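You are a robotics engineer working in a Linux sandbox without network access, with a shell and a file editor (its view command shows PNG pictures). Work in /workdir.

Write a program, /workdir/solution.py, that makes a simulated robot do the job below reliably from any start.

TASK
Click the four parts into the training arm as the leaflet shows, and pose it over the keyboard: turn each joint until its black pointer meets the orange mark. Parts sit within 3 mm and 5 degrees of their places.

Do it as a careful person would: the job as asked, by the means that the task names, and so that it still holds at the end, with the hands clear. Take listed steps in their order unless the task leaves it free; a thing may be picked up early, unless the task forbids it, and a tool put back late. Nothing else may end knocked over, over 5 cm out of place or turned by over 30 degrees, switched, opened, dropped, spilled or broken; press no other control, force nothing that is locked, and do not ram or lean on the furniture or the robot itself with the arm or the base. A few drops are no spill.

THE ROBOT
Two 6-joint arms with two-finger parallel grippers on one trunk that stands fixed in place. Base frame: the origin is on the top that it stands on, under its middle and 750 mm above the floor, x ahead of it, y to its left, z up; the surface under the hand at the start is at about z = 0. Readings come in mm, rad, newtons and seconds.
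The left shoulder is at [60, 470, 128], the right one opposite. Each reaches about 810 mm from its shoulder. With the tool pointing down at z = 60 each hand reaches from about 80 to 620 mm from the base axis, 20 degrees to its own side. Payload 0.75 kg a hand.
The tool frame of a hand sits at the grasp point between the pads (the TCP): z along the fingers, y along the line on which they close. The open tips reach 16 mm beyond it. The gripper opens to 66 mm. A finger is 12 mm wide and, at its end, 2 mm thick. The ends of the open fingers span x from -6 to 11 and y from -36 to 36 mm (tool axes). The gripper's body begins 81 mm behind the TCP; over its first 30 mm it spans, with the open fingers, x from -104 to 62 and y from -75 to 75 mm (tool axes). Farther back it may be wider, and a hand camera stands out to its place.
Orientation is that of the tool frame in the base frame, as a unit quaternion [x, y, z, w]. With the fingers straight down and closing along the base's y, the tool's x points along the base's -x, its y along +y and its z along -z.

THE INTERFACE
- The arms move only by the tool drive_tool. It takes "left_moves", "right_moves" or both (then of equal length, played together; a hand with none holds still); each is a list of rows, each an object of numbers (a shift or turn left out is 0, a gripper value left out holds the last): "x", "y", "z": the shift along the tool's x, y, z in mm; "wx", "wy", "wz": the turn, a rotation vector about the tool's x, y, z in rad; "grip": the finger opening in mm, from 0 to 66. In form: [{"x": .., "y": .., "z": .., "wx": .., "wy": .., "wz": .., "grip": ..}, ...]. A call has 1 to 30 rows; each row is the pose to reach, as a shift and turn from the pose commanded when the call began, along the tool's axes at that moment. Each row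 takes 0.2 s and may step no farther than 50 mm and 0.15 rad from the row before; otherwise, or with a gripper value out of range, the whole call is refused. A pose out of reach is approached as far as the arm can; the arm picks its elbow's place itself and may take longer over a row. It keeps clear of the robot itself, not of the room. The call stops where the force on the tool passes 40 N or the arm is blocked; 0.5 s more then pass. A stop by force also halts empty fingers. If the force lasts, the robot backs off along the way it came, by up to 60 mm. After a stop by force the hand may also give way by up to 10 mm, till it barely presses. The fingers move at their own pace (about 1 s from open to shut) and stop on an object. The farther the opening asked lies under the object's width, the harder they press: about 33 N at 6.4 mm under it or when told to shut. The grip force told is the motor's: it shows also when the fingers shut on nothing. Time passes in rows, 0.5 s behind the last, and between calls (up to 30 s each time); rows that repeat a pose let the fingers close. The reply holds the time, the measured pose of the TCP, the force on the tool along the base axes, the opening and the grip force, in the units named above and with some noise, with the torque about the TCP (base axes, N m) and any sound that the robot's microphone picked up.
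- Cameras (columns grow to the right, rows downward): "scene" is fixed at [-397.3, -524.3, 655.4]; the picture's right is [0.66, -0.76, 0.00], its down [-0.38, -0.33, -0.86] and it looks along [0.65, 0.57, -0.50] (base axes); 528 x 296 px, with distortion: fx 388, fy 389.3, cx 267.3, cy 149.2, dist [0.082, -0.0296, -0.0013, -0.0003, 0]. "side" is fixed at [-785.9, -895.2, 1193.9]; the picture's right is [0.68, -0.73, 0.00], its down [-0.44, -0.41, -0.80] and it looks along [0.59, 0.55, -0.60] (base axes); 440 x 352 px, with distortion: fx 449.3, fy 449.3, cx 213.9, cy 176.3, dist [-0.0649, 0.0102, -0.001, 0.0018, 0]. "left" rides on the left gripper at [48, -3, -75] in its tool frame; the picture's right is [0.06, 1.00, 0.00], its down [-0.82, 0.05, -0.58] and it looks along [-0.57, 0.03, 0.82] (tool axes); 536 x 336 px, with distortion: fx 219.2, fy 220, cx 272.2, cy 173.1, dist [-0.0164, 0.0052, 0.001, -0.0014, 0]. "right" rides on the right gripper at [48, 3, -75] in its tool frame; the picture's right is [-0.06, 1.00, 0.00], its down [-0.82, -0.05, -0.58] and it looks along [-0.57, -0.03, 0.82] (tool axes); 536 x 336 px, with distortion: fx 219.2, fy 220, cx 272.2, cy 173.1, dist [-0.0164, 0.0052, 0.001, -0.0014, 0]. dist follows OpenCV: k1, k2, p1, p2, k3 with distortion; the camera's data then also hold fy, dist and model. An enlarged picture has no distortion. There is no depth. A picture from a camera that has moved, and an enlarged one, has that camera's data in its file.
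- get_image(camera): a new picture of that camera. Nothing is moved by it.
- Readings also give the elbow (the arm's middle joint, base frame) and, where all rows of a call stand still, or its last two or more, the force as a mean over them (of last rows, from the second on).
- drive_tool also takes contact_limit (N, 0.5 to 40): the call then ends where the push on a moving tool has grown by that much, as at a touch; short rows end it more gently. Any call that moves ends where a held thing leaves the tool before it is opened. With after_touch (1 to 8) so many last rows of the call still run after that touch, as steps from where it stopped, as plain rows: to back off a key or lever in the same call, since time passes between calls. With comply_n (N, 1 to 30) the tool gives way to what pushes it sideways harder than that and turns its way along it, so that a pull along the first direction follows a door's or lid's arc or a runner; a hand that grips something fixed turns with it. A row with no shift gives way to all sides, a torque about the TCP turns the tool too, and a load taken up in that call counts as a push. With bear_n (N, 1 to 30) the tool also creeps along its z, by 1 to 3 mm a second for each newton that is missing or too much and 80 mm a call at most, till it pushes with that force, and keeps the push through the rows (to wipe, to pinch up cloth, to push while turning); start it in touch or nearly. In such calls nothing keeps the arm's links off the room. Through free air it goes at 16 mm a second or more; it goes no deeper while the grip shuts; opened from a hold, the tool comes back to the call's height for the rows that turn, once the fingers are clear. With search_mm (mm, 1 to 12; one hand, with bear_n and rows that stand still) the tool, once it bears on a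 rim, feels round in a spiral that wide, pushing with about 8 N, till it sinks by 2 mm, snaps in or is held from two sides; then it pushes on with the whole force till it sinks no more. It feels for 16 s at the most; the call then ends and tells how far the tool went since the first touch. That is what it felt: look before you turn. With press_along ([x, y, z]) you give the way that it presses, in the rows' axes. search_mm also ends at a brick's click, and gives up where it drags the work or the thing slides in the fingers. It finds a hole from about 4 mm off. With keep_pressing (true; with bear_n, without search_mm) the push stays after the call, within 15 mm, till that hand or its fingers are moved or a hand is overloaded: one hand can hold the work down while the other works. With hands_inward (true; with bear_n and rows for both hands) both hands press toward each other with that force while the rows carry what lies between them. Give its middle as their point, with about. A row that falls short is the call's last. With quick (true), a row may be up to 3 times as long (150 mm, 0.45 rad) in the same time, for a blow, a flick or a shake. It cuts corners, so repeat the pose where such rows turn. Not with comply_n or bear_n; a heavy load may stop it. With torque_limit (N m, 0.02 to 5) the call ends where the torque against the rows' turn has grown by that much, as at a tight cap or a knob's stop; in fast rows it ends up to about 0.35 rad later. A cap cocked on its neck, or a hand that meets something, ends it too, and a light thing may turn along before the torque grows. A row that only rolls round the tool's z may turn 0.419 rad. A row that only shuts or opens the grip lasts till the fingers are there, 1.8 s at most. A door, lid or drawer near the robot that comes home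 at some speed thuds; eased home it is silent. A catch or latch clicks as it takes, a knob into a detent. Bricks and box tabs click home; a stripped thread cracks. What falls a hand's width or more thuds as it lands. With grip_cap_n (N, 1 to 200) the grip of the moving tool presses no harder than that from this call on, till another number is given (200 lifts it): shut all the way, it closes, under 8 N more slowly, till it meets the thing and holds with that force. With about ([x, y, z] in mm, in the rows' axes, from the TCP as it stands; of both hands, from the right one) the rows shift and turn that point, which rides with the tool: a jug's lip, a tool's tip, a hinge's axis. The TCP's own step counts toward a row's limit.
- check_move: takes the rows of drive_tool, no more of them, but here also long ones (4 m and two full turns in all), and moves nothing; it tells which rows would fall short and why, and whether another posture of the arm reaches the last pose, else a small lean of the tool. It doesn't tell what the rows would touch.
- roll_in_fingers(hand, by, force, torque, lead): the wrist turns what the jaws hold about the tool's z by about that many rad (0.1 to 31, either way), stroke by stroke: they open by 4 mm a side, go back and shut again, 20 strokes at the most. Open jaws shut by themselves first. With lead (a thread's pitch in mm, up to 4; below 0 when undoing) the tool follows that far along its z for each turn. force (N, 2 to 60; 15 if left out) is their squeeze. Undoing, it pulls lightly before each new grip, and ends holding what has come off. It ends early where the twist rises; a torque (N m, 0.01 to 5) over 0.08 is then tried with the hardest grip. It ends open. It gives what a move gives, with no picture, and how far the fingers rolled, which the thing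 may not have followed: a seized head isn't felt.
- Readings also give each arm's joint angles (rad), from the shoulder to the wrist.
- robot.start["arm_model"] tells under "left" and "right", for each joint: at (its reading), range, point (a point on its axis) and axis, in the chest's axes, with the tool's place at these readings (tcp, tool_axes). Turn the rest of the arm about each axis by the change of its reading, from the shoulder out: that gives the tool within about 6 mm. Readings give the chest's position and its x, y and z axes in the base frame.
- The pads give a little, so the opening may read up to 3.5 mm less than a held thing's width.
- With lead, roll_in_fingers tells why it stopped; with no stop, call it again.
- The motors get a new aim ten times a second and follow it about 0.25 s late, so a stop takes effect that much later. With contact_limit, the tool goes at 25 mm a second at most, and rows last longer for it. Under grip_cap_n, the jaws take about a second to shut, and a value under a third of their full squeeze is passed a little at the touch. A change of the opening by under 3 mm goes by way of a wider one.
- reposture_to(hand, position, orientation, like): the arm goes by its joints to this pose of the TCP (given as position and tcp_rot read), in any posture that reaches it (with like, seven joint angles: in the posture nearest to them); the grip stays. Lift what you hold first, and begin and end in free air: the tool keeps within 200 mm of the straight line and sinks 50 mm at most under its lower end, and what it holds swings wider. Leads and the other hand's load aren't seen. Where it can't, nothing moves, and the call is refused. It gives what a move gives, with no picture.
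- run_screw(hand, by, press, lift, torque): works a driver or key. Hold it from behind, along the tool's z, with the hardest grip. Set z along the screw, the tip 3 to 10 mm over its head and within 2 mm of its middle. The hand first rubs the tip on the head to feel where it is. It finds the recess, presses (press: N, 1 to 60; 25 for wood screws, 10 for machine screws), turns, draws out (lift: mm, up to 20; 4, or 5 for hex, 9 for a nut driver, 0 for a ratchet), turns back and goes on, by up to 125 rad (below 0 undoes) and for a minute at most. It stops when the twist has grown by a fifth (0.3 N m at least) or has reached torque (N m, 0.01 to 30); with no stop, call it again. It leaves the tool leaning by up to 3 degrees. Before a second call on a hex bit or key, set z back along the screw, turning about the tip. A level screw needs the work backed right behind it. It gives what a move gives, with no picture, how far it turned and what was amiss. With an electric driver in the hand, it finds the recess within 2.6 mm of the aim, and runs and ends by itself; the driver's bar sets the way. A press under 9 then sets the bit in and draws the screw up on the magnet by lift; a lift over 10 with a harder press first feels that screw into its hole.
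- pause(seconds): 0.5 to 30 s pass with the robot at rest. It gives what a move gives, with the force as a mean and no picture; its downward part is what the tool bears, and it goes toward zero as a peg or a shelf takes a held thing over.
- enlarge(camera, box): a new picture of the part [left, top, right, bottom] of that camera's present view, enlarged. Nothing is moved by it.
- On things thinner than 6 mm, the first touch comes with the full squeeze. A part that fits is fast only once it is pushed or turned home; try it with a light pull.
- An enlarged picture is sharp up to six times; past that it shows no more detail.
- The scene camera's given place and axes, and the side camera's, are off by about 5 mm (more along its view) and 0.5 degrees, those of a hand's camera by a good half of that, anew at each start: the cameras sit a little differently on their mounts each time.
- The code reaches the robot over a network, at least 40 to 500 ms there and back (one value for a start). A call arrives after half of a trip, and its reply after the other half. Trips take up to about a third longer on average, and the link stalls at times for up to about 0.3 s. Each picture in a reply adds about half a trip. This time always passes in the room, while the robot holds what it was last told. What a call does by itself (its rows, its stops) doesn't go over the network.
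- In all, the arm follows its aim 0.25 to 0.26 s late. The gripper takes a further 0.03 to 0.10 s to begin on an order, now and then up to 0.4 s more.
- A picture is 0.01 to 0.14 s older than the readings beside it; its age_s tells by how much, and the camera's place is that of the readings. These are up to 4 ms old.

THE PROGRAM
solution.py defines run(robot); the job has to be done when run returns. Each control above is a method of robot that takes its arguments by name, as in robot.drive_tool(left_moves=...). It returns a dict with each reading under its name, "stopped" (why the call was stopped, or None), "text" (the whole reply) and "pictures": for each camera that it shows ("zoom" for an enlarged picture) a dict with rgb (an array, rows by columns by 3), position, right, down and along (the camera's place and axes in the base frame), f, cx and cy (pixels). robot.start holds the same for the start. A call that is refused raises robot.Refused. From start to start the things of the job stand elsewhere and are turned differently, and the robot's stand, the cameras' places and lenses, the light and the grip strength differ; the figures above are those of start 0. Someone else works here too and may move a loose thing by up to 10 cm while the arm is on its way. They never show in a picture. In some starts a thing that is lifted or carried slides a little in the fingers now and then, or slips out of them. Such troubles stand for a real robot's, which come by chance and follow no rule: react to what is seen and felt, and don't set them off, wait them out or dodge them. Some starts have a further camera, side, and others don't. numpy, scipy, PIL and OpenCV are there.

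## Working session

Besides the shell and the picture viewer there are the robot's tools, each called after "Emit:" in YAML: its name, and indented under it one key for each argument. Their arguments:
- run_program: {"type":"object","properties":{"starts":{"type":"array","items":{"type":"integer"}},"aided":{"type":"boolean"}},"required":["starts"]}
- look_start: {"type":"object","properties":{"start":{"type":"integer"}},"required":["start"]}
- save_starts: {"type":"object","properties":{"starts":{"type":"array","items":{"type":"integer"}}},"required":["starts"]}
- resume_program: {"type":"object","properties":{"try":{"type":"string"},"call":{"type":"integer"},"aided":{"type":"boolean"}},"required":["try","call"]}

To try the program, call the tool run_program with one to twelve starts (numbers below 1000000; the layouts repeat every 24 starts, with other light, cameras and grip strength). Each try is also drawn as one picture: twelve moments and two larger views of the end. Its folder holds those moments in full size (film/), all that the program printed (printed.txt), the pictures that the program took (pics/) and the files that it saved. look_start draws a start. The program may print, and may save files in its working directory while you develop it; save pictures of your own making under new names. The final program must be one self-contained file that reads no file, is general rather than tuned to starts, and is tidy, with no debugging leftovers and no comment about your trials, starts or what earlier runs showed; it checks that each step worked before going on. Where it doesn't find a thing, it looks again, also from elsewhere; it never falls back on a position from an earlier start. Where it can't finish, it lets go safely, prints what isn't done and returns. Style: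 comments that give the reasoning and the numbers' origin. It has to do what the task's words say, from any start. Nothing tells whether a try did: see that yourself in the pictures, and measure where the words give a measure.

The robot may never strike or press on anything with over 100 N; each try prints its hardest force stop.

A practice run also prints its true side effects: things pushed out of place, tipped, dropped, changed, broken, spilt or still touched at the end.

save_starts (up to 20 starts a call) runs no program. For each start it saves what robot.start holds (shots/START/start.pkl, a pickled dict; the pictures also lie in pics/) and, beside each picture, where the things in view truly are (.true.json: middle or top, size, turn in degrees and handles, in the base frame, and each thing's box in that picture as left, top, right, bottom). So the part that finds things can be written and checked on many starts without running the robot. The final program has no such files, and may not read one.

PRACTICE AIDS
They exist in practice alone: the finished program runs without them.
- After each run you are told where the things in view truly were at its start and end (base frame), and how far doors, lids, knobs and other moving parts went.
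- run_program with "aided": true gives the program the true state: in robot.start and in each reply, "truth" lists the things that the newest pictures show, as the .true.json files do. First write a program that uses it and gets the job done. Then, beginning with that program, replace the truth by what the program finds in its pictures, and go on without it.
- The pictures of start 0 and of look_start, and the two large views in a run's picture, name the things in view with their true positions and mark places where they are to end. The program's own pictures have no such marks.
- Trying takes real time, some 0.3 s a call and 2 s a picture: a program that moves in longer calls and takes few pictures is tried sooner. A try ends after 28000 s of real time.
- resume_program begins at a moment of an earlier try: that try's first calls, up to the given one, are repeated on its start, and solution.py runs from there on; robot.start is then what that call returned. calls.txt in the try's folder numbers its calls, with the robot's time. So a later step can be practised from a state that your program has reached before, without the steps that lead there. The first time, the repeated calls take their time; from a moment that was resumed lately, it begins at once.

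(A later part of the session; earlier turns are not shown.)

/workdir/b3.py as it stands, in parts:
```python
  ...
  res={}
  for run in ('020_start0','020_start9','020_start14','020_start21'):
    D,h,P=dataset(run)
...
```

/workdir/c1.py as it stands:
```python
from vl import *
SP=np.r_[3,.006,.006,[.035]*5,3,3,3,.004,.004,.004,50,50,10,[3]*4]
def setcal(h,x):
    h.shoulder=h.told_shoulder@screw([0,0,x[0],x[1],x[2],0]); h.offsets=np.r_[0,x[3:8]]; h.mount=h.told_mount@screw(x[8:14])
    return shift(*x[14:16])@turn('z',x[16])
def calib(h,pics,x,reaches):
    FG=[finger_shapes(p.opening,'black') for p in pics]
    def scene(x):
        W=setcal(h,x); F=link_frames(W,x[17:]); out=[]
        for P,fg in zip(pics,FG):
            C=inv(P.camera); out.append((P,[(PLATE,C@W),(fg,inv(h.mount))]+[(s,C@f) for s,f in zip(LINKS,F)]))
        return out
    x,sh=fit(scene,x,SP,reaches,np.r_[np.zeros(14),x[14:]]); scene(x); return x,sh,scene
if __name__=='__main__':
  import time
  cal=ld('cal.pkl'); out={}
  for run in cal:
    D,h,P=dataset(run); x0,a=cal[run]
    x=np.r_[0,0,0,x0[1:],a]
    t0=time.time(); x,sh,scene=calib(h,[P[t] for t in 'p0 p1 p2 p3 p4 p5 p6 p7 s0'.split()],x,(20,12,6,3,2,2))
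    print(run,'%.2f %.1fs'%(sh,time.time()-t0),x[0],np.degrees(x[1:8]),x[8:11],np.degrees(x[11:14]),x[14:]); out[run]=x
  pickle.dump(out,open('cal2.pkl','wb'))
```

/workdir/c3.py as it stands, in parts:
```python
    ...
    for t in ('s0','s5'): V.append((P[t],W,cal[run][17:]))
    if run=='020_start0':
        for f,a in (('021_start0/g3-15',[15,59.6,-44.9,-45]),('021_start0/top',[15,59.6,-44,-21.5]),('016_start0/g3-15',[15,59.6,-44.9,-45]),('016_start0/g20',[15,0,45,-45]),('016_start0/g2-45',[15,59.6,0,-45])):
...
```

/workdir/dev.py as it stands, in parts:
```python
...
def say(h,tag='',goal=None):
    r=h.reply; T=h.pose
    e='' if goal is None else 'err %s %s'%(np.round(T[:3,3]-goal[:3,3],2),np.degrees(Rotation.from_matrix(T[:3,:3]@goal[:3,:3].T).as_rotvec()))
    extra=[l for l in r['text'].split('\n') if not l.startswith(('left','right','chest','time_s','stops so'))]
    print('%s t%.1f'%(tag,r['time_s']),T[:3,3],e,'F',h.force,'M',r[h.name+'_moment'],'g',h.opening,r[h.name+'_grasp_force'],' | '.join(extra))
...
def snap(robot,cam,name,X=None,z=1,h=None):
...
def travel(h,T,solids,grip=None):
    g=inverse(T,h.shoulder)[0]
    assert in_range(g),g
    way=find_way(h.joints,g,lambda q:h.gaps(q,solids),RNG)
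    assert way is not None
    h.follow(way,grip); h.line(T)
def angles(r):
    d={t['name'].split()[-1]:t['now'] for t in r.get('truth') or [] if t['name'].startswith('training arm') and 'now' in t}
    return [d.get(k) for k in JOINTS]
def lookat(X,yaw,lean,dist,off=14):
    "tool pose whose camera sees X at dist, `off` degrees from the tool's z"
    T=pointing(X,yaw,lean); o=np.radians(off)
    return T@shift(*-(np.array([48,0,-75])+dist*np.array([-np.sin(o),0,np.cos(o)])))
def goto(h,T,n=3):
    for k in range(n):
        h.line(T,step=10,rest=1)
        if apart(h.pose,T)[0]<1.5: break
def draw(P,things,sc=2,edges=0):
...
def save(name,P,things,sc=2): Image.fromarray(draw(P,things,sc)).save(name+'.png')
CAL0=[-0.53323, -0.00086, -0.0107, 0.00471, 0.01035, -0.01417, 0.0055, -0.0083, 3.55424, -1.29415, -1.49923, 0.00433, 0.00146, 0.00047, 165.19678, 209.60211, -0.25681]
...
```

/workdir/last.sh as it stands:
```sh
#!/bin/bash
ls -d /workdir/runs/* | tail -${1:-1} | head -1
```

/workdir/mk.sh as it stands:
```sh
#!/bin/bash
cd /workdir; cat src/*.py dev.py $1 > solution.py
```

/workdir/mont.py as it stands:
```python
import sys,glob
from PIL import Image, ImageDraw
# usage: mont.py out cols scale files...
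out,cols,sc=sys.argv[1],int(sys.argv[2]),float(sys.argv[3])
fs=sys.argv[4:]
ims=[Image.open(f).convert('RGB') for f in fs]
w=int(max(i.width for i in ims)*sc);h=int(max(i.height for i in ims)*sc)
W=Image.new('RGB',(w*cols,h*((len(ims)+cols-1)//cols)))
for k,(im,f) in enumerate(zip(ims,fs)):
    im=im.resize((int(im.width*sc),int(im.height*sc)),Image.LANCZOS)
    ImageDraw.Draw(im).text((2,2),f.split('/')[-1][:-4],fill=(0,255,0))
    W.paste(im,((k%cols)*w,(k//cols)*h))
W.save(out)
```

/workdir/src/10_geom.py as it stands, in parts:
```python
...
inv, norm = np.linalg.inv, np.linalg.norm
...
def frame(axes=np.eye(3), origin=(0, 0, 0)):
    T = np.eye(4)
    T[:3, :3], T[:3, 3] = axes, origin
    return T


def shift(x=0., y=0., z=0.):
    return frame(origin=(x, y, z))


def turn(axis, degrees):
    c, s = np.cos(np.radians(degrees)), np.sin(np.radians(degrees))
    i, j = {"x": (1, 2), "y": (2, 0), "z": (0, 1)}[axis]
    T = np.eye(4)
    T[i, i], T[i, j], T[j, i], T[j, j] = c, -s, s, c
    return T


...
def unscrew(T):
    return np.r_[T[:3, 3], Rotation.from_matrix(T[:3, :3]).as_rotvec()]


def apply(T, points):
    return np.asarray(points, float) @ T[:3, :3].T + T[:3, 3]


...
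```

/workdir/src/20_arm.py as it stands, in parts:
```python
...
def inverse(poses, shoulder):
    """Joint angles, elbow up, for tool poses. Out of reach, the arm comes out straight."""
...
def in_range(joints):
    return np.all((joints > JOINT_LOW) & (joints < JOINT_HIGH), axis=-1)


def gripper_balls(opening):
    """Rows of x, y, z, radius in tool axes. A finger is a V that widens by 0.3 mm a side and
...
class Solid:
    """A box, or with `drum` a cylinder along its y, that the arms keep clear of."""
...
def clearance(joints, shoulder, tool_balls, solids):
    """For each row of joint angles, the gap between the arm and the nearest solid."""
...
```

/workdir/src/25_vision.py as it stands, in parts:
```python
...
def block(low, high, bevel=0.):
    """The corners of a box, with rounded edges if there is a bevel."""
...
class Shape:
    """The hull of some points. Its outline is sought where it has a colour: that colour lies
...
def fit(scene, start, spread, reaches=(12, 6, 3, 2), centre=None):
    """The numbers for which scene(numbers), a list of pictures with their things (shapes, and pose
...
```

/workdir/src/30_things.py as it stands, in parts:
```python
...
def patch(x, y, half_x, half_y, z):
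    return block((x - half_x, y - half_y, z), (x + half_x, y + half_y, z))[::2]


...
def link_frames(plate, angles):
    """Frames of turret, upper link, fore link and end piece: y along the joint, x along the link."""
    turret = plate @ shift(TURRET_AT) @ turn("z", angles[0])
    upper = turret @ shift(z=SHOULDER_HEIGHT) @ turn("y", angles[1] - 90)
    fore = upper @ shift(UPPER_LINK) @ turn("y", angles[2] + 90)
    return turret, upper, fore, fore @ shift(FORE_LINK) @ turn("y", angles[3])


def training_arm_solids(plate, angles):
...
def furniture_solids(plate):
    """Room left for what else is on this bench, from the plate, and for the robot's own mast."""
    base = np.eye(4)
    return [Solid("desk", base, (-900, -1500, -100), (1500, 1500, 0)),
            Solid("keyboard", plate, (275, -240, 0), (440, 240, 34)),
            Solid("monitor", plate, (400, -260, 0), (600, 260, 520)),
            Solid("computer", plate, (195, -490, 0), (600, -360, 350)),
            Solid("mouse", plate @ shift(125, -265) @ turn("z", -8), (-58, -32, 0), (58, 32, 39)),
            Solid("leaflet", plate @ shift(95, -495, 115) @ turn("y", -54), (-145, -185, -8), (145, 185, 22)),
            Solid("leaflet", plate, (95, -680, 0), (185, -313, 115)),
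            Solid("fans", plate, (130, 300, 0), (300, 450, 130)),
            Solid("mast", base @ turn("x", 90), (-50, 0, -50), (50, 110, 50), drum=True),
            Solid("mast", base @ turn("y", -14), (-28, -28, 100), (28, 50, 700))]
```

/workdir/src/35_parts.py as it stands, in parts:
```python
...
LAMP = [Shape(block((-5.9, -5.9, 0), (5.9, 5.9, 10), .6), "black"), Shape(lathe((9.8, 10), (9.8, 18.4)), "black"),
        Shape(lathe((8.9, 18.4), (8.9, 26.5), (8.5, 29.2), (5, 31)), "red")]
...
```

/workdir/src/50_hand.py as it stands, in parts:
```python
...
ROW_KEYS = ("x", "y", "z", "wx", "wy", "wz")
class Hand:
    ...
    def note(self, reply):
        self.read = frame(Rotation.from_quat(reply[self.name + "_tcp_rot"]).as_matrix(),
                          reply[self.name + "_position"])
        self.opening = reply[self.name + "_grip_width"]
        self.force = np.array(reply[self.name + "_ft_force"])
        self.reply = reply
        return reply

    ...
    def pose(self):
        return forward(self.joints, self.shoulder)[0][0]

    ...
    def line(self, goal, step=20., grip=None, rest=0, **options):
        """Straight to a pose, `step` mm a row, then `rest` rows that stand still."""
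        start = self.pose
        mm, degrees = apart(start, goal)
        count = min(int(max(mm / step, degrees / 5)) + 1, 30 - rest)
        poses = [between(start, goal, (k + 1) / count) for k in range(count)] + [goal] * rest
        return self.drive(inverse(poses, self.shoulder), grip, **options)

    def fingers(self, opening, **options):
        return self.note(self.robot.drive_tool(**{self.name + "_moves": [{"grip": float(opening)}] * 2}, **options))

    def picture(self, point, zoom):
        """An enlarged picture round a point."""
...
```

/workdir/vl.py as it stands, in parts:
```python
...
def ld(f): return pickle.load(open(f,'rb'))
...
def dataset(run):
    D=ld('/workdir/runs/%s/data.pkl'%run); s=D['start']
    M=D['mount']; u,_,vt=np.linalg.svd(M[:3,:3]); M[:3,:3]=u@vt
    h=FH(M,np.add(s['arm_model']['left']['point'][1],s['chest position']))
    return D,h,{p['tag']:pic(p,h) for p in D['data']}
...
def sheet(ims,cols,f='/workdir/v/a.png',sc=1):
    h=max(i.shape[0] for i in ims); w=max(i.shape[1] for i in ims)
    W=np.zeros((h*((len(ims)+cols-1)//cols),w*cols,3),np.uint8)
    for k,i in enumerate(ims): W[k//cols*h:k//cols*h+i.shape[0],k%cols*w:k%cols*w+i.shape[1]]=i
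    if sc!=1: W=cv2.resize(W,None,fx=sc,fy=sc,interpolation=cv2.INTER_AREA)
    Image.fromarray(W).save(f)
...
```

Emit:
resume_program:
  try: "016_start0"
  call: 100
  aided: true

```text
start 0: the program ran to its end; ended at 207 s after 73 calls; force stops 0; side effects: none; picture: runs/027_start0/film.png
truly, at the start (base frame, mm): battery pack middle [152.0, -51.0, 18.0], turned -7.0 degrees; radio receiver middle [282.0, 144.0, 25.0], turned 177.0 degrees; signal lamp middle [366.0, 90.0, 16.0], turned 40.0 degrees; stylus middle [307.0, 53.0, 63.0], turned 2.0 degrees; usb stick middle [372.0, -192.0, 154.0], turned -177.0 degrees; training arm elbow middle [192.0, 274.0, 166.0], turned to 45.0 degrees (shut -75.0, open 45.0); training arm wrist middle [192.0, 348.0, 145.0], turned to -45.0 degrees (shut -75.0, open 75.0); training arm shoulder middle [192.0, 210.0, 196.0], turned to 0.0 degrees (shut -30.0, open 75.0); left mouse button middle [322.0, -44.0, 23.0], slid to -0.0 (shut 0.0, open 1.0); scroll wheel middle [325.0, -59.0, 22.0], turned to -0.0 degrees (shut 0.0, open 360.0); right mouse button middle [318.0, -73.0, 23.0], slid to -0.0 (shut 0.0, open 1.0); disc tray middle [451.0, -214.0, 262.0], slid to 0.0 (shut 0.0, open 130.0); mouse middle [295.0, -55.0, 18.0], turned -98.0 degrees; keypad point key middle [469.0, 21.0, 20.0], slid to -0.0 (shut 0.0, open 4.0); keypad enter key middle [479.0, 2.0, 21.0], slid to -0.0 (shut 0.0, open 4.0); keypad zero key middle [468.0, 49.0, 20.0], slid to -0.0 (shut 0.0, open 4.0)
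truly, at the end (base frame, mm): battery pack middle [152.0, -51.0, 18.0], turned -7.0 degrees; radio receiver middle [282.0, 144.0, 25.0], turned 177.0 degrees; signal lamp middle [366.0, 90.0, 16.0], turned 40.0 degrees; stylus middle [307.0, 53.0, 63.0], turned 2.0 degrees; training arm shoulder middle [281.0, 235.0, 125.0], turned to 74.7 degrees (shut -30.0, open 75.0); left arrow key middle [467.0, 121.0, 20.0], slid to -0.0 (shut 0.0, open 4.0); right control key middle [466.0, 149.0, 20.0], slid to -0.0 (shut 0.0, open 4.0); down arrow key middle [467.0, 102.0, 20.0], slid to -0.0 (shut 0.0, open 4.0); training arm elbow middle [386.0, 263.0, 86.0], turned to -42.3 degrees (shut -75.0, open 45.0); right arrow key middle [468.0, 82.0, 20.0], slid to -0.0 (shut 0.0, open 4.0); menu key middle [465.0, 175.0, 20.0], slid to -0.0 (shut 0.0, open 4.0); right system key middle [465.0, 199.0, 20.0], slid to -0.0 (shut 0.0, open 4.0); up arrow key middle [486.0, 102.0, 22.0], slid to -0.0 (shut 0.0, open 4.0); right shift key middle [485.0, 161.0, 22.0], slid to -0.0 (shut 0.0, open 4.0); keypad zero key middle [468.0, 49.0, 20.0], slid to -0.0 (shut 0.0, open 4.0); right alt key middle [464.0, 223.0, 20.0], slid to -0.0 (shut 0.0, open 4.0)
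truly, parts that move: training arm elbow turns from -75 (shut) to 45 (open) degrees: 45 at the start, -44.7 to 45 on the way, -42.3 at the end; training arm wrist turns from -75 (shut) to 75 (open) degrees: -45 at the start, -45.3 to -43.9 on the way, -45.3 at the end; training arm shoulder turns from -30 (shut) to 75 (open) degrees: 0 at the start, 0 to 74.7 on the way, 74.7 at the end; left mouse button slides from 0 (shut) to 1 (open) mm: -0 at the start, -0 to -0 on the way, -0 at the end; scroll wheel turns from 0 (shut) to 360 (open) degrees: -0 at the start, -0 to -0 on the way, -0 at the end; right mouse button slides from 0 (shut) to 1 (open) mm: -0 at the start, -0 to -0 on the way, -0 at the end; disc tray slides from 0 (shut) to 130 (open) mm: 0 at the start, 0 to 0 on the way, 0 at the end; keypad point key slides from 0 (shut) to 4 (open) mm: -0 at the start, -0 to -0 on the way, -0 at the end
```

```bash
cd /workdir && d=$(./last.sh); grep . $d/printed.txt; tail -3 $d/calls.txt; python3 mont.py v/a.png 2 1 $d/lamp?.png
```

```text
gripped t140.7 [471.6 284.9 171.1] err [ 1.1  0.8 -2. ] [0.  0.2 0.2] F [ 0.6 -1.2  1.8] M [0.27, 0.19, 0.22] g 27.1 32.9 
-40.0 [0, 0, 0, -45] turned 4.8 t142.0 [473.2 286.2 164.7] err [-0.3  1.4 -2.7] [0.2 0.1 0.1] F [-3.2  0.9 -0.6] M [0.13, -0.12, 0.05] g 27.1 32.9 
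-35.0 [0, 0, 0, -45] turned 10.1 t143.2 [475.5 284.7 158. ] err [-0.4 -0.8 -3.4] [ 0.3  0.4 -0.1] F [-4.8  1.4  0.6] M [-0.16, -0.14, -0.23] g 27.3 32.8 
-30.0 [0, 0, 0, -45] turned 15.3 t144.4 [477.1 285.  152.2] err [-0.7 -1.  -2.9] [0.3 0.6 0. ] F [-5.3  0.3 -0.1] M [0.03, -0.2, -0.04] g 27.5 32.9 
-25.0 [0, 0, 0, -45] turned 20.0 t145.5 [478.4 286.  145.7] err [-0.8 -0.3 -3.1] [0.4 0.3 0. ] F [-3.9  1.2  0.9] M [0.2, -0.16, 0.04] g 27.5 33.5 
-20.0 [0, 0, 0, -45] turned 25.1 t146.8 [479.7 286.3 140.8] err [-0.4 -0.3 -1.4] [ 0.4  0.4 -0. ] F [-3.5  1.1 -0.2] M [-0.08, -0.22, -0.13] g 27.3 32.9 
-15.0 [None, None, -44.2, -44.0] turned 30.0 t148.0 [481.2 286.7 133.7] err [ 0.8  0.1 -2. ] [ 0.2  0.3 -0.1] F [-4.4  2.3  1.5] M [0.06, -0.17, -0.13] g 27.1 33.1 
-13.5 [None, None, -44.2, -43.9] turned 31.5 t149.6 [481.3 286.5 132.3] err [ 0.9 -0.2 -1.4] [0.3 0.3 0.1] F [-4.7  1.8 -0.6] M [0.09, -0.13, -0.08] g 27.1 33.1 
-12.0 [None, None, -44.2, -43.9] turned 33.0 t151.2 [481.8 286.9 130.8] err [ 1.5  0.3 -1. ] [ 0.4  0.3 -0. ] F [-4.2  1.2  0.8] M [0.09, -0.15, 0.11] g 27.1 33.4 
-10.5 [None, None, -44.2, -43.9] turned 34.5 t152.8 [481.9 287.1 128.8] err [ 1.6  0.5 -1. ] [0.3 0.3 0.1] F [-3.4  1.2 -0.3] M [0.13, -0.18, 0.02] g 27.1 33.1 
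-9.0 [None, None, -44.2, -43.9] turned 35.8 t154.5 [482.4 287.  127.1] err [ 2.3  0.5 -0.8] [0.4 0.1 0.1] F [-2.7  2.3 -0.2] M [0.06, -0.19, -0.01] g 27.1 32.7 
-7.5 [None, None, -44.2, -43.9] turned 37.2 t156.2 [482.5 287.6 125.5] err [ 2.7  1.1 -0.4] [ 0.4 -0.   0.3] F [-3.2  1.2 -0.5] M [0.07, -0.21, 0.05] g 27.1 33.5 
-6.0 [None, None, -44.1, -43.9] turned 38.7 t158.1 [482.7 288.  123.3] err [ 3.1  1.5 -0.7] [ 0.5 -0.   0.3] F [-2.7  2.  -0.3] M [0.1, -0.18, 0.07] g 27.1 33.1 
-4.5 [None, None, -44.1, -43.9] turned 40.3 t159.8 [482.9 288.4 121.2] err [ 3.6  2.1 -0.9] [0.4 0.1 0.4] F [-2.7  1.3  0.1] M [-0.01, -0.22, -0.01] g 27.1 33.3 
-3.0 [None, None, -44.1, -43.9] turned 41.7 t161.3 [483.4 287.8 119.7] err [ 4.5  1.5 -0.5] [ 0.4 -0.   0.2] F [-0.7  0.   0.2] M [0.27, -0.13, 0.06] g 27.1 32.9 
-1.5 [None, None, -44.1, -44.0] turned 43.2 t163.0 [483.3 289.2 117.5] err [ 4.8  3.  -0.7] [ 0.3 -0.   0.6] F [-1.6  1.6 -0.2] M [0.1, -0.18, 0.04] g 27.1 32.6 
0.0 [None, None, -44.1, -44.0] turned 44.7 t164.8 [483.7 288.7 115.7] err [ 5.6  2.7 -0.6] [0.3 0.  0.3] F [-2.6  1.3 -1. ] M [0.02, -0.22, 0.1] g 27.1 32.9 
1.5 [None, None, -44.1, -44.1] turned 45.8 t166.4 [483.3 289.2 114.3] err [ 5.8  3.3 -0.2] [ 0.5 -0.4  0.4] F [-0.2  1.2 -0.2] M [-0.13, -0.24, 0.11] g 27.1 33.0 
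3.0 [None, None, -44.1, -44.2] turned 47.4 t168.1 [483.6 289.8 112.9] err [6.6 4.  0.3] [ 0.6 -0.3  0.6] F [-1.   2.1  0.5] M [-0.06, -0.26, 0.04] g 27.1 32.4 
4.5 [None, None, -44.1, -44.3] turned 48.8 t169.7 [483.7 290.2 110.4] err [ 7.3  4.6 -0.3] [ 0.8 -0.3  0.5] F [0.  2.4 0.2] M [-0.1, -0.3, 0.07] g 27.1 33.4 
6.0 [None, None, -44.1, -44.4] turned 50.3 t171.3 [483.2 291.5 108.3] err [ 7.4  6.  -0.6] [ 0.7 -0.3  0.8] F [-0.5  1.3 -0.2] M [0.16, -0.21, 0.05] g 27.1 33.2 
7.5 [None, None, -44.0, -44.5] turned 51.9 t172.9 [483.6 291.5 106.4] err [ 8.6  6.2 -0.6] [ 0.5 -0.3  1. ] F [-0.9  2.4  0. ] M [-0.02, -0.27, 0.09] g 27.1 33.3 
9.0 [None, None, -44.0, -44.5] turned 53.0 t174.5 [483.8 291.5 105.3] err [9.5 6.4 0.2] [ 0.8 -0.6  0.8] F [0.4 2.3 0. ] M [-0.06, -0.25, 0.08] g 27.1 33.0 
10.5 [None, None, -44.0, -44.6] turned 54.7 t176.1 [483.5 293.  102.9] err [ 9.9  8.1 -0.5] [ 0.7 -0.5  1.1] F [ 0.3  3.4 -0.3] M [-0.03, -0.3, 0.02] g 27.1 32.9 
12.0 [None, None, -43.9, -44.7] turned 55.6 t177.7 [483.3 293.2 101. ] err [10.6  8.5 -0.6] [ 0.8 -1.   1.2] F [3.4 2.2 0.1] M [0.13, -0.26, 0.01] g 27.1 33.0 
13.5 [None, None, -43.9, -44.8] turned 56.9 t179.3 [483.2 293.9  99.6] err [11.3  9.6 -0.3] [ 0.9 -1.2  1.4] F [ 2.4  2.7 -0.5] M [-0.01, -0.32, 0.06] g 27.1 32.4 
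15.0 [None, None, None, -44.9] turned 58.7 t180.9 [483.  294.4  97.1] err [12.2 10.3 -1.1] [ 0.7 -0.9  1.4] F [3.  2.9 0.2] M [0.23, -0.24, 0.01] g 27.1 32.6 
16.5 [None, None, None, -45.0] turned 59.8 t182.6 [483.2 294.8  95.1] err [13.3 10.8 -1.4] [ 0.8 -1.3  1.4] F [3.4 3.  0.2] M [0.05, -0.32, 0.07] g 27.1 33.0 
18.0 [None, None, None, -45.1] turned 61.4 t184.2 [482.2 295.7  93.2] err [13.2 12.  -1.6] [ 0.8 -1.3  1.5] F [3.1 2.4 0.3] M [0.07, -0.26, 0.08] g 26.9 33.0 
19.5 [None, None, None, -45.2] turned 63.0 t185.8 [481.9 296.5  91.3] err [14.1 13.1 -1.9] [ 0.7 -1.2  1.6] F [ 3.6  3.3 -0.3] M [0.04, -0.31, 0.05] g 26.9 33.0 
21.0 [None, None, None, -45.2] turned 64.6 t187.3 [481.8 295.8  89.6] err [15.  12.7 -2. ] [ 0.7 -1.   1.5] F [ 6.3  1.9 -0.9] M [-0.06, -0.28, -0.03] g 26.8 33.3 
[None, None, None, -45.3]
lamp [-0.4 -0.3  0.4  1.8] 0.70054066
[[0.749, -0.663, 0.0, 360.272], [0.663, 0.749, 0.0, 88.426], [0.0, 0.0, 1.0, 0.361], [0.0, 0.0, 0.0, 1.0]]
171 205.1 s drive_tool
172 206.1 s drive_tool
173 206.3 s enlarge
```

```bash
cd /workdir && cat > t.py <<'E'
from vl import *
sh=shift(60,470,128)
for y0 in (160,210,260):
    W=shift(170,y0)
    for at in (68,34):
      for az in (0,10,20,30):
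        for flip in (0,1):
            o=[];ok=True;qs=[]
            for w in (-45,-30,-15,-5):
                a=[15,60,-45,w]; G=link_frames(W,a)[3]@shift(at)@turn('z',az)@turn('x',90)@turn('z',180*flip)
                q=inverse([G,G@shift(z=-45)],sh); ok&=in_range(q).all(); qs.append(q[0])
                sol=[s for s in training_arm_solids(W,a) if s.name!='end piece']+furniture_solids(W)
                g=[clearance(q,sh,gripper_balls(45),[s]).min() for s in sol]; o.append('%d %s'%(min(g),sol[np.argmin(g)].name))
            if ok: print(y0,at,az,flip,o,qs[0],qs[-1][3:])
E
python3 t.py
```

```text
160 68 0 0 ['1 fans', '-14 fans', '-32 fans', '-43 fans'] [-0.12  0.35  2.06 -1.86  1.32 -1.75] [-1.88  1.36 -2.34]
160 68 0 1 ['1 fans', '-14 fans', '-32 fans', '-43 fans'] [-0.12  0.35  2.06 -1.86  1.32  1.39] [-1.88  1.36  0.81]
160 68 10 0 ['-19 fans', '-25 fans', '-31 fans', '-34 fans'] [-0.16  0.33  2.17 -2.1   1.32 -1.6 ] [-2.07  1.24 -2.24]
160 68 10 1 ['-19 fans', '-25 fans', '-31 fans', '-34 fans'] [-0.16  0.33  2.17 -2.1   1.32  1.54] [-2.07  1.24  0.9 ]
160 68 20 0 ['-13 fans', '-13 fans', '-13 fans', '-12 fans'] [-0.22  0.34  2.26 -2.35  1.35 -1.45] [-2.3   1.12 -2.13]
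160 68 20 1 ['-13 fans', '-13 fans', '-13 fans', '-12 fans'] [-0.22  0.34  2.26 -2.35  1.35  1.69] [-2.3   1.12  1.01]
160 68 30 0 ['12 fans', '13 fans', '14 fans', '15 fans'] [-0.31  0.36  2.32 -2.62  1.43 -1.34] [-2.58  1.02 -1.99]
160 68 30 1 ['12 fans', '9 fans', '5 fans', '5 fans'] [-0.31  0.36  2.32 -2.62  1.43  1.81] [-2.58  1.02  1.15]
160 34 0 0 ['-15 fans', '-23 fans', '-32 fans', '-37 fans'] [-0.15  0.33  2.17 -1.91  1.33 -1.64] [-1.92  1.35 -2.28]
160 34 0 1 ['-15 fans', '-23 fans', '-32 fans', '-37 fans'] [-0.15  0.33  2.17 -1.91  1.33  1.5 ] [-1.92  1.35  0.86]
160 34 10 0 ['-26 fans', '-25 fans', '-25 fans', '-24 fans'] [-0.2   0.33  2.28 -2.15  1.35 -1.49] [-2.12  1.24 -2.19]
160 34 10 1 ['-26 fans', '-25 fans', '-25 fans', '-24 fans'] [-0.2   0.33  2.28 -2.15  1.35  1.65] [-2.12  1.24  0.95]
160 34 20 0 ['-6 fans', '-5 fans', '-4 fans', '-2 fans'] [-0.27  0.35  2.36 -2.41  1.42 -1.36] [-2.37  1.13 -2.08]
160 34 20 1 ['-6 fans', '-5 fans', '-4 fans', '-2 fans'] [-0.27  0.35  2.36 -2.41  1.42  1.78] [-2.37  1.13  1.06]
160 34 30 0 ['13 fore link', '18 fore link', '16 fore link', '15 fore link'] [-0.37  0.39  2.41 -2.68  1.51 -1.26] [-2.67  1.03 -1.94]
160 34 30 1 ['9 fore link', '14 fore link', '13 fans', '13 fans'] [-0.37  0.39  2.41 -2.68  1.51  1.88] [-2.67  1.03  1.2 ]
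210 68 0 0 ['1 fans', '-14 fans', '-32 fans', '-43 fans'] [ 0.02  0.34  2.07 -1.75  1.41 -1.77] [-1.76  1.44 -2.35]
210 68 0 1 ['1 fans', '-14 fans', '-32 fans', '-43 fans'] [ 0.02  0.34  2.07 -1.75  1.41  1.37] [-1.76  1.44  0.79]
210 68 10 0 ['-19 fans', '-25 fans', '-31 fans', '-34 fans'] [-0.01  0.33  2.19 -1.97  1.4  -1.63] [-1.93  1.31 -2.27]
210 68 10 1 ['-19 fans', '-25 fans', '-31 fans', '-34 fans'] [-0.01  0.33  2.19 -1.97  1.4   1.51] [-1.93  1.31  0.87]
210 68 20 0 ['-13 fans', '-13 fans', '-13 fans', '-12 fans'] [-0.06  0.33  2.29 -2.21  1.42 -1.5 ] [-2.14  1.2  -2.17]
210 68 20 1 ['-13 fans', '-13 fans', '-13 fans', '-12 fans'] [-0.06  0.33  2.29 -2.21  1.42  1.64] [-2.14  1.2   0.97]
210 68 30 0 ['12 fans', '13 fans', '14 fans', '15 fans'] [-0.14  0.34  2.36 -2.46  1.49 -1.38] [-2.4   1.09 -2.05]
210 68 30 1 ['12 fans', '9 fans', '5 fans', '5 fans'] [-0.14  0.34  2.36 -2.46  1.49  1.76] [-2.4   1.09  1.09]
210 34 0 0 ['-15 fans', '-23 fans', '-32 fans', '-37 fans'] [-0.    0.32  2.19 -1.78  1.42 -1.66] [-1.79  1.43 -2.3 ]
210 34 0 1 ['-15 fans', '-23 fans', '-32 fans', '-37 fans'] [-0.    0.32  2.19 -1.78  1.42  1.48] [-1.79  1.43  0.84]
210 34 10 0 ['-26 fans', '-25 fans', '-25 fans', '-24 fans'] [-0.04  0.32  2.3  -2.01  1.43 -1.52] [-1.97  1.32 -2.22]
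210 34 10 1 ['-26 fans', '-25 fans', '-25 fans', '-24 fans'] [-0.04  0.32  2.3  -2.01  1.43  1.62] [-1.97  1.32  0.92]
210 34 20 0 ['-6 fans', '-5 fans', '-4 fans', '-2 fans'] [-0.1   0.34  2.39 -2.25  1.48 -1.4 ] [-2.19  1.2  -2.13]
210 34 20 1 ['-6 fans', '-5 fans', '-4 fans', '-2 fans'] [-0.1   0.34  2.39 -2.25  1.48  1.74] [-2.19  1.2   1.01]
210 34 30 0 ['13 fore link', '18 fore link', '16 fore link', '15 fore link'] [-0.19  0.37  2.46 -2.51  1.57 -1.3 ] [-2.47  1.1  -2.01]
210 34 30 1 ['9 fore link', '14 fore link', '13 fans', '13 fans'] [-0.19  0.37  2.46 -2.51  1.57  1.84] [-2.47  1.1   1.13]
260 68 0 0 ['1 fans', '-14 fans', '-32 fans', '-43 fans'] [ 0.16  0.35  2.05 -1.65  1.5  -1.79] [-1.65  1.51 -2.37]
260 68 0 1 ['1 fans', '-14 fans', '-32 fans', '-43 fans'] [ 0.16  0.35  2.05 -1.65  1.5   1.35] [-1.65  1.51  0.77]
260 68 10 0 ['-19 fans', '-25 fans', '-31 fans', '-34 fans'] [ 0.14  0.33  2.17 -1.84  1.48 -1.67] [-1.8   1.39 -2.3 ]
260 68 10 1 ['-19 fans', '-25 fans', '-31 fans', '-34 fans'] [ 0.14  0.33  2.17 -1.84  1.48  1.48] [-1.8   1.39  0.84]
260 68 20 0 ['-13 fans', '-13 fans', '-13 fans', '-12 fans'] [ 0.1   0.33  2.28 -2.06  1.49 -1.54] [-1.99  1.27 -2.22]
260 68 20 1 ['-13 fans', '-13 fans', '-13 fans', '-12 fans'] [ 0.1   0.33  2.28 -2.06  1.49  1.6 ] [-1.99  1.27  0.92]
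260 68 30 0 ['12 fans', '13 fans', '14 fans', '15 fans'] [ 0.03  0.34  2.37 -2.3   1.54 -1.43] [-2.22  1.16 -2.11]
260 68 30 1 ['12 fans', '9 fans', '5 fans', '5 fans'] [ 0.03  0.34  2.37 -2.3   1.54  1.71] [-2.22  1.16  1.03]
260 34 0 0 ['-15 fans', '-23 fans', '-32 fans', '-37 fans'] [ 0.15  0.33  2.17 -1.66  1.5  -1.68] [-1.66  1.51 -2.32]
260 34 0 1 ['-15 fans', '-23 fans', '-32 fans', '-37 fans'] [ 0.15  0.33  2.17 -1.66  1.5   1.46] [-1.66  1.51  0.82]
260 34 10 0 ['-26 fans', '-25 fans', '-25 fans', '-24 fans'] [ 0.13  0.33  2.29 -1.86  1.51 -1.56] [-1.82  1.39 -2.25]
260 34 10 1 ['-26 fans', '-25 fans', '-25 fans', '-24 fans'] [ 0.13  0.33  2.29 -1.86  1.51  1.58] [-1.82  1.39  0.89]
260 34 20 0 ['-6 fans', '-5 fans', '-4 fans', '-2 fans'] [ 0.08  0.34  2.39 -2.08  1.54 -1.44] [-2.02  1.28 -2.17]
260 34 20 1 ['-6 fans', '-5 fans', '-4 fans', '-2 fans'] [ 0.08  0.34  2.39 -2.08  1.54  1.7 ] [-2.02  1.28  0.97]
260 34 30 0 ['13 fore link', '18 fore link', '16 fore link', '15 fore link'] [ 0.01  0.36  2.47 -2.32  1.62 -1.34] [-2.26  1.17 -2.08]
260 34 30 1 ['9 fore link', '14 fore link', '13 fans', '13 fans'] [ 0.01  0.36  2.47 -2.32  1.62  1.81] [-2.26  1.17  1.06]
```

```bash
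cd /workdir && cat > t.py <<'E'
from c1 import *
cal=ld('cal2.pkl'); ims=[]
for run,tags in (('020_start0',('q3','q4','q2')),('020_start9',('q3','q4','q2'))):
    D,h,P=dataset(run); W=setcal(h,cal[run])
    for t in tags:
        p=P[t]; C=inv(p.camera)@W
        ims.append(draw(p,[([Shape(block((130,300,0),(300,450,130)))],C),([Shape(patch(215,375,85,75,0),'x')],C)],1))
sheet(ims,3,sc=1)
E
python3 t.py; python3 - <<'E'
import json,glob
for n in (0,9,3):
    T={}
    for f in glob.glob('/workdir/shots/%d/pics/*.true.json'%n):
        for t in json.load(open(f))['things']: T[t['name']]=t
    print(n,[(k,t['centre']) for k,t in T.items() if 'key' not in k and 'training' not in k])
E
```

```text
0 [('battery pack', [152.0, -51.0, 18.0]), ('radio receiver', [282.0, 144.0, 25.0]), ('signal lamp', [366.0, 90.0, 16.0]), ('stylus', [307.0, 53.0, 63.0]), ('usb stick', [372.0, -192.0, 154.0]), ('left mouse button', [322.0, -44.0, 23.0]), ('scroll wheel', [325.0, -59.0, 22.0]), ('right mouse button', [318.0, -73.0, 23.0]), ('disc tray', [451.0, -214.0, 262.0]), ('mouse', [295.0, -55.0, 18.0])]
9 [('battery pack', [57.0, 116.0, 18.0]), ('radio receiver', [293.0, 245.0, 25.0]), ('signal lamp', [350.0, 245.0, 16.0]), ('stylus', [334.0, 122.0, 63.0]), ('twenty-four volt fan', [425.0, -430.0, 13.0]), ('twenty-four volt fan rotor', [425.0, -430.0, 11.0]), ('twelve volt fan', [398.0, -560.0, 13.0]), ('twelve volt fan rotor', [398.0, -560.0, 11.0]), ('usb stick', [278.0, -370.0, 8.0]), ('blank disc', [275.0, -500.0, 10.0]), ('disc holder', [275.0, -500.0, 10.0]), ('twelve volt fan plug', [517.0, -546.0, 5.0])]
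3 [('battery pack', [154.0, -9.0, 25.0]), ('radio receiver', [321.0, 142.0, 25.0]), ('signal lamp', [203.0, -105.0, 16.0]), ('stylus', [336.0, -2.0, 63.0]), ('usb stick', [372.0, -242.0, 154.0]), ('left mouse button', [322.0, -94.0, 23.0]), ('scroll wheel', [325.0, -109.0, 22.0]), ('right mouse button', [318.0, -123.0, 23.0]), ('mouse', [295.0, -105.0, 18.0]), ('arm kit rack', [236.0, -6.0, 40.0])]
```

View /workdir/v/a.png

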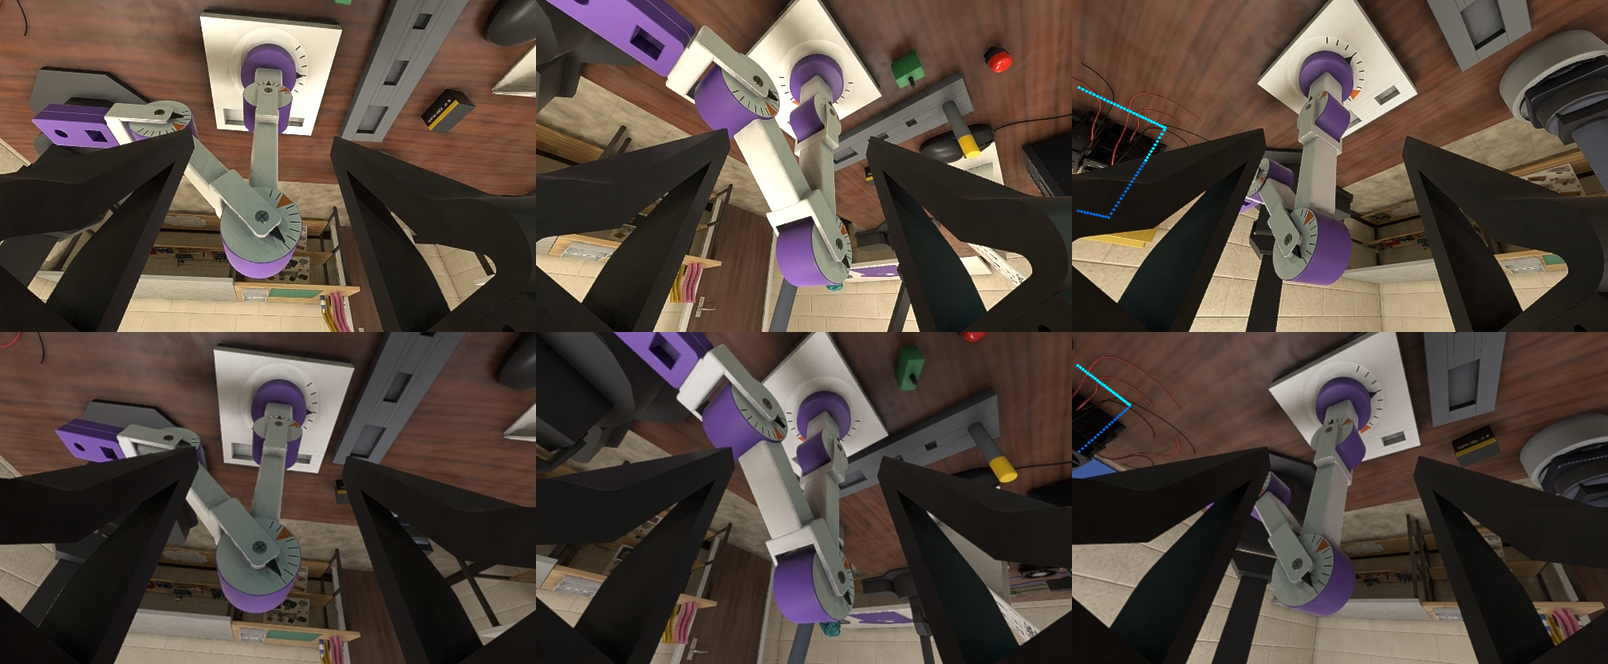

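```bash
cd /workdir && cat > t.py <<'E'
from vl import *
ims=[]
class H: pass
for f in ('019_start0/lamp_r0','019_start0/sty_r0'):
    p=ld('runs/%s.pkl'%f)
    C=frame(np.c_[p['right'],p['down'],p['along']],p['position']); print(C[:3,3])
    im=cv2.resize(p['rgb'],None,fx=1.5,fy=1.5)
    for z in (0,50,100):
        for y in (520,):
            for x in range(300,481,30):
                d=apply(inv(C),[x,y,z]); u=(np.array([p['cx'],p['cy']])+p['f']*d[:2]/d[2])*1.5
                cv2.circle(im,tuple(int(k) for k in u),3,(0,255,255),-1)
    ims.append(im[::-1,::-1])
sheet(ims,2)
E
python3 t.py
```

```text
[ 227.6 -126.4  216.7]
[ 224.  -124.2  187.8]
```

View /workdir/v/a.png

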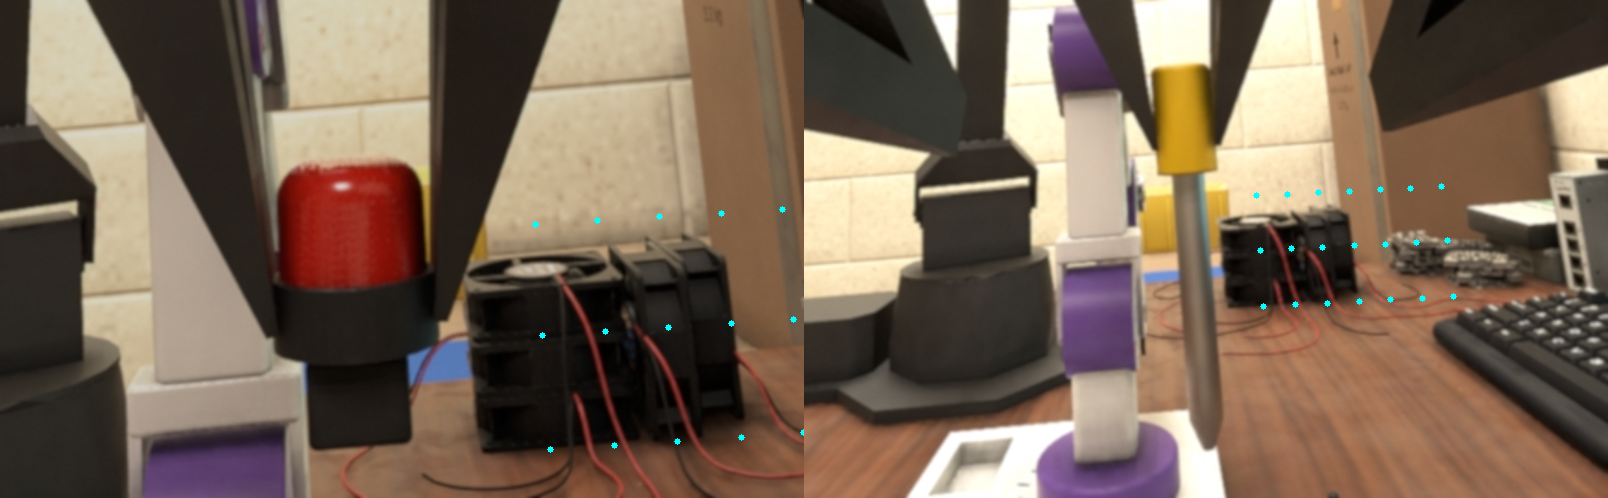

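```bash
cd /workdir && sed -i 's/Solid("fans", plate, (130, 300, 0), (300, 450, 130))/Solid("fans", plate, (110, 300, 0), (300, 450, 90))/' src/30_things.py && cat > e14.py <<'E'
def run(robot):
    L=Hand(robot,'left'); W=setcal(L,CAL0)
    base=W@shift(-170,-210)
    other=furniture_solids(W)+[Solid('rack',base@shift(207,50),(-125,-35,0),(125,35,20)),Solid('sty',base@shift(307,53),(-8,-8,0),(8,8,106))]
    a=np.array([15,59.6,-44.9,-45.])
    grip=lambda a:link_frames(W,a)[3]@shift(68)@turn('z',22)@turn('x',90)
    def true():
        t=angles(robot.get_image(camera='scene')); s=angles(robot.get_image(camera='side'))
        return [u if u is not None else v for u,v in zip(t,s)]
    travel(L,grip(a)@shift(z=-50),training_arm_solids(W,a)+other,grip=42)
    goto(L,grip(a)); snap(robot,'left','side',None,1.5,L); say(L,'at',grip(a))
    for cap,goal in ((200,-15),(15,-45),(15,-15),(8,-45),(8,-15),(200,-15)):
        L.fingers(0,grip_cap_n=cap); say(L,'gripped %s'%true(),grip(a))
        b=a.copy(); b[3]=goal; n=6
        rows=[dict(zip(ROW_KEYS,map(float,unscrew(inv(grip(a))@grip(a+(b-a)*min(k+1,n)/n))))) for k in range(n+1)]
        r=L.note(robot.drive_tool(left_moves=rows)); a=b
        say(L,'cap %d %s'%(cap,true()),grip(a))
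    L.fingers(42); say(L,'open %s'%true()); L.line(L.pose@shift(z=-60)); say(L,'away %s'%true())
    sol=training_arm_solids(W,a)+other
    P=base@shift(366,90)@turn('z',40)
    pics=[]
    for yaw,lean in ((0,-20),(-60,-30)):
        T=lookat(apply(P,[0,0,15]),yaw,lean,170); travel(L,T,sol,grip=45); pics.append(L.picture(apply(P,[0,0,15]),3.5))
    def scene(x): return [(p,[(LAMP,inv(p.camera)@shift(*x[:3])@P@turn('z',x[3]))]) for p in pics]
    x,sh=fit(scene,np.zeros(4),[5,5,1,10],(16,8,4,2,2)); print('lamp',x,sh)
    for k,(p,th) in enumerate(scene(x)): save('lamp%d'%k,p,th,1)
    P=shift(*x[:3])@P@turn('z',x[3]); print(np.round(P,3).tolist())
    print('\n'*3000)
E
./mk.sh e14.py
```

```text
(no output)
```

Emit:
resume_program:
  try: "016_start0"
  call: 100
  aided: true

```text
start 0: the program ran to its end; ended at 198 s after 60 calls; force stops 0; side effects: none; picture: runs/028_start0/film.png
truly, at the start (base frame, mm): battery pack middle [152.0, -51.0, 18.0], turned -7.0 degrees; radio receiver middle [282.0, 144.0, 25.0], turned 177.0 degrees; signal lamp middle [366.0, 90.0, 16.0], turned 40.0 degrees; stylus middle [307.0, 53.0, 63.0], turned 2.0 degrees; usb stick middle [372.0, -192.0, 154.0], turned -177.0 degrees; training arm elbow middle [192.0, 274.0, 166.0], turned to 45.0 degrees (shut -75.0, open 45.0); training arm wrist middle [192.0, 348.0, 145.0], turned to -45.0 degrees (shut -75.0, open 75.0); training arm shoulder middle [192.0, 210.0, 196.0], turned to 0.0 degrees (shut -30.0, open 75.0); left mouse button middle [322.0, -44.0, 23.0], slid to -0.0 (shut 0.0, open 1.0); scroll wheel middle [325.0, -59.0, 22.0], turned to -0.0 degrees (shut 0.0, open 360.0); right mouse button middle [318.0, -73.0, 23.0], slid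 to -0.0 (shut 0.0, open 1.0); disc tray middle [451.0, -214.0, 262.0], slid to 0.0 (shut 0.0, open 130.0); mouse middle [295.0, -55.0, 18.0], turned -98.0 degrees; keypad point key middle [469.0, 21.0, 20.0], slid to -0.0 (shut 0.0, open 4.0); keypad enter key middle [479.0, 2.0, 21.0], slid to -0.0 (shut 0.0, open 4.0); keypad zero key middle [468.0, 49.0, 20.0], slid to -0.0 (shut 0.0, open 4.0)
truly, at the end (base frame, mm): battery pack middle [152.0, -51.0, 18.0], turned -7.0 degrees; radio receiver middle [282.0, 144.0, 25.0], turned 177.0 degrees; signal lamp middle [366.0, 90.0, 16.0], turned 40.0 degrees; stylus middle [307.0, 53.0, 63.0], turned 2.0 degrees; training arm shoulder middle [273.0, 232.0, 147.0], turned to 61.0 degrees (shut -30.0, open 75.0); left arrow key middle [467.0, 121.0, 20.0], slid to -0.0 (shut 0.0, open 4.0); right control key middle [466.0, 149.0, 20.0], slid to -0.0 (shut 0.0, open 4.0); down arrow key middle [467.0, 102.0, 20.0], slid to -0.0 (shut 0.0, open 4.0); training arm elbow middle [385.0, 262.0, 137.0], turned to -44.2 degrees (shut -75.0, open 45.0); right arrow key middle [468.0, 82.0, 20.0], slid to -0.0 (shut 0.0, open 4.0); menu key middle [465.0, 175.0, 20.0], slid to -0.0 (shut 0.0, open 4.0); right system key middle [465.0, 199.0, 20.0], slid to -0.0 (shut 0.0, open 4.0); up arrow key middle [486.0, 102.0, 22.0], slid to -0.0 (shut 0.0, open 4.0); right shift key middle [485.0, 161.0, 22.0], slid to -0.0 (shut 0.0, open 4.0); keypad zero key middle [468.0, 49.0, 20.0], slid to -0.0 (shut 0.0, open 4.0); right alt key middle [464.0, 223.0, 20.0], slid to -0.0 (shut 0.0, open 4.0)
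truly, parts that move: training arm elbow turns from -75 (shut) to 45 (open) degrees: 45 at the start, -45.3 to 45 on the way, -44.2 at the end; training arm wrist turns from -75 (shut) to 75 (open) degrees: -45 at the start, -45.3 to -16 on the way, -19 at the end; training arm shoulder turns from -30 (shut) to 75 (open) degrees: 0 at the start, 0 to 61 on the way, 61 at the end; left mouse button slides from 0 (shut) to 1 (open) mm: -0 at the start, -0 to -0 on the way, -0 at the end; scroll wheel turns from 0 (shut) to 360 (open) degrees: -0 at the start, -0 to -0 on the way, -0 at the end; right mouse button slides from 0 (shut) to 1 (open) mm: -0 at the start, -0 to -0 on the way, -0 at the end; disc tray slides from 0 (shut) to 130 (open) mm: 0 at the start, 0 to 0 on the way, 0 at the end; keypad point key slides from 0 (shut) to 4 (open) mm: -0 at the start, -0 to -0 on the way, -0 at the end
```

```bash
cd /workdir && d=$(./last.sh); grep . $d/printed.txt; tail -3 $d/calls.txt; python3 mont.py v/a.png 3 1 $d/side.png $d/lamp?.png
```

```text
at t142.1 [465.  281.2 171. ] err [ 0.4 -1.4  1.4] [-0.1 -0.2  0.1] F [-0.4 -0.1  1.6] M [0.05, 0.0, 0.08] g 42.1 0.1 
gripped [None, None, -44.9, -45.3] t144.8 [465.5 281.7 170.4] err [ 0.8 -0.9  0.8] [-0.1  0.   0.3] F [ 2.6  0.4 -0.3] M [-0.07, -0.08, -0.02] g 19.4 32.9 
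cap 200 [None, None, -44.7, -16.3] t147.9 [475.3 284.3 132.5] err [ 1.7 -0.6 -3.2] [-0.1  0.1  0.2] F [ 0.4 -0.1  0.6] M [-0.07, -0.06, -0.1] g 19.3 33.2 heard: click
gripped [None, None, -44.7, -16.1] t150.0 [475.3 284.3 132.3] err [ 1.7 -0.5 -3.4] [-0.1  0.4  0.1] F [ 1.2  0.4 -0.6] M [-0.11, -0.14, -0.09] g 19.6 17.7 
cap 15 [None, None, -45.0, -44.1] t153.1 [466.1 283.2 167.9] err [ 1.4  0.7 -1.8] [-0.1  0.7  0.4] F [1.5 0.  1.4] M [0.2, -0.01, 0.16] g 19.6 16.8 heard: click, click, click
gripped [None, None, -45.0, -44.3] t155.2 [466.  283.2 168.1] err [ 1.4  0.7 -1.6] [-0.1  0.6  0.3] F [ 1.4 -0.1 -0.1] M [0.13, -0.03, 0.11] g 19.7 16.2 
cap 15 [None, None, -44.6, -17.3] t158.2 [475.5 285.  132.2] err [ 1.9  0.1 -3.5] [-0.2 -0.1  0.2] F [ 1.9  0.3 -0.1] M [-0.13, -0.12, -0.06] g 19.6 16.9 heard: click
gripped [None, None, -44.6, -16.0] t160.3 [475.4 285.  130.5] err [ 1.8  0.2 -5.2] [-0.   0.6  0.3] F [ 2.8 -0.7 -0.2] M [0.05, -0.06, 0.1] g 19.7 7.4 
cap 8 [None, None, -45.2, -42.7] t163.4 [466.5 283.5 168.3] err [ 1.9  1.  -1.4] [-0.2  0.5  0.4] F [0.5 0.9 0.6] M [0.07, 0.04, 0.03] g 19.8 7.6 heard: click
gripped [None, None, -45.2, -42.9] t165.5 [466.5 283.4 168.2] err [ 1.9  0.8 -1.5] [-0.3  0.4  0.3] F [-1.9  0.8  0.7] M [0.01, 0.02, 0.03] g 19.8 7.4 
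cap 8 [None, None, -44.1, -19.7] t168.8 [475.3 283.9 131.4] err [ 1.7 -1.  -4.3] [-0.2  0.5  0.1] F [ 1.3 -0.1  0.2] M [-0.07, -0.07, 0.05] g 20.3 7.9 heard: click
gripped [None, None, -44.2, -19.3] t171.0 [475.3 283.9 130.9] err [ 1.7 -0.9 -4.8] [-0.2  0.7  0.1] F [ 1.8  0.5 -0.5] M [-0.19, -0.17, 0.02] g 19.5 31.6 
cap 200 [None, None, -44.2, -19.1] t174.0 [475.3 283.9 130.9] err [ 1.7 -0.9 -4.8] [-0.1  0.8  0.2] F [1.8 0.1 0.4] M [-0.08, -0.06, -0.02] g 19.5 31.3 
open [None, None, -44.2, -19.0] t176.3 [475.3 283.9 131.4]  F [0.4 0.8 0.2] M [0.01, 0.06, -0.03] g 41.8 0.1 
away [None, None, -44.2, -19.0] t178.8 [440.2 329.3 130.2]  F [ 1.5  0.  -1.2] M [0.01, 0.03, 0.05] g 41.8 0.1 
lamp [-0.1 -0.5 -0.   2.1] 0.7020668
[[0.745, -0.668, 0.0, 360.591], [0.668, 0.745, 0.0, 88.265], [0.0, 0.0, 1.0, -0.015], [0.0, 0.0, 0.0, 1.0]]
158 196.1 s drive_tool
159 197.1 s drive_tool
160 197.3 s enlarge
```

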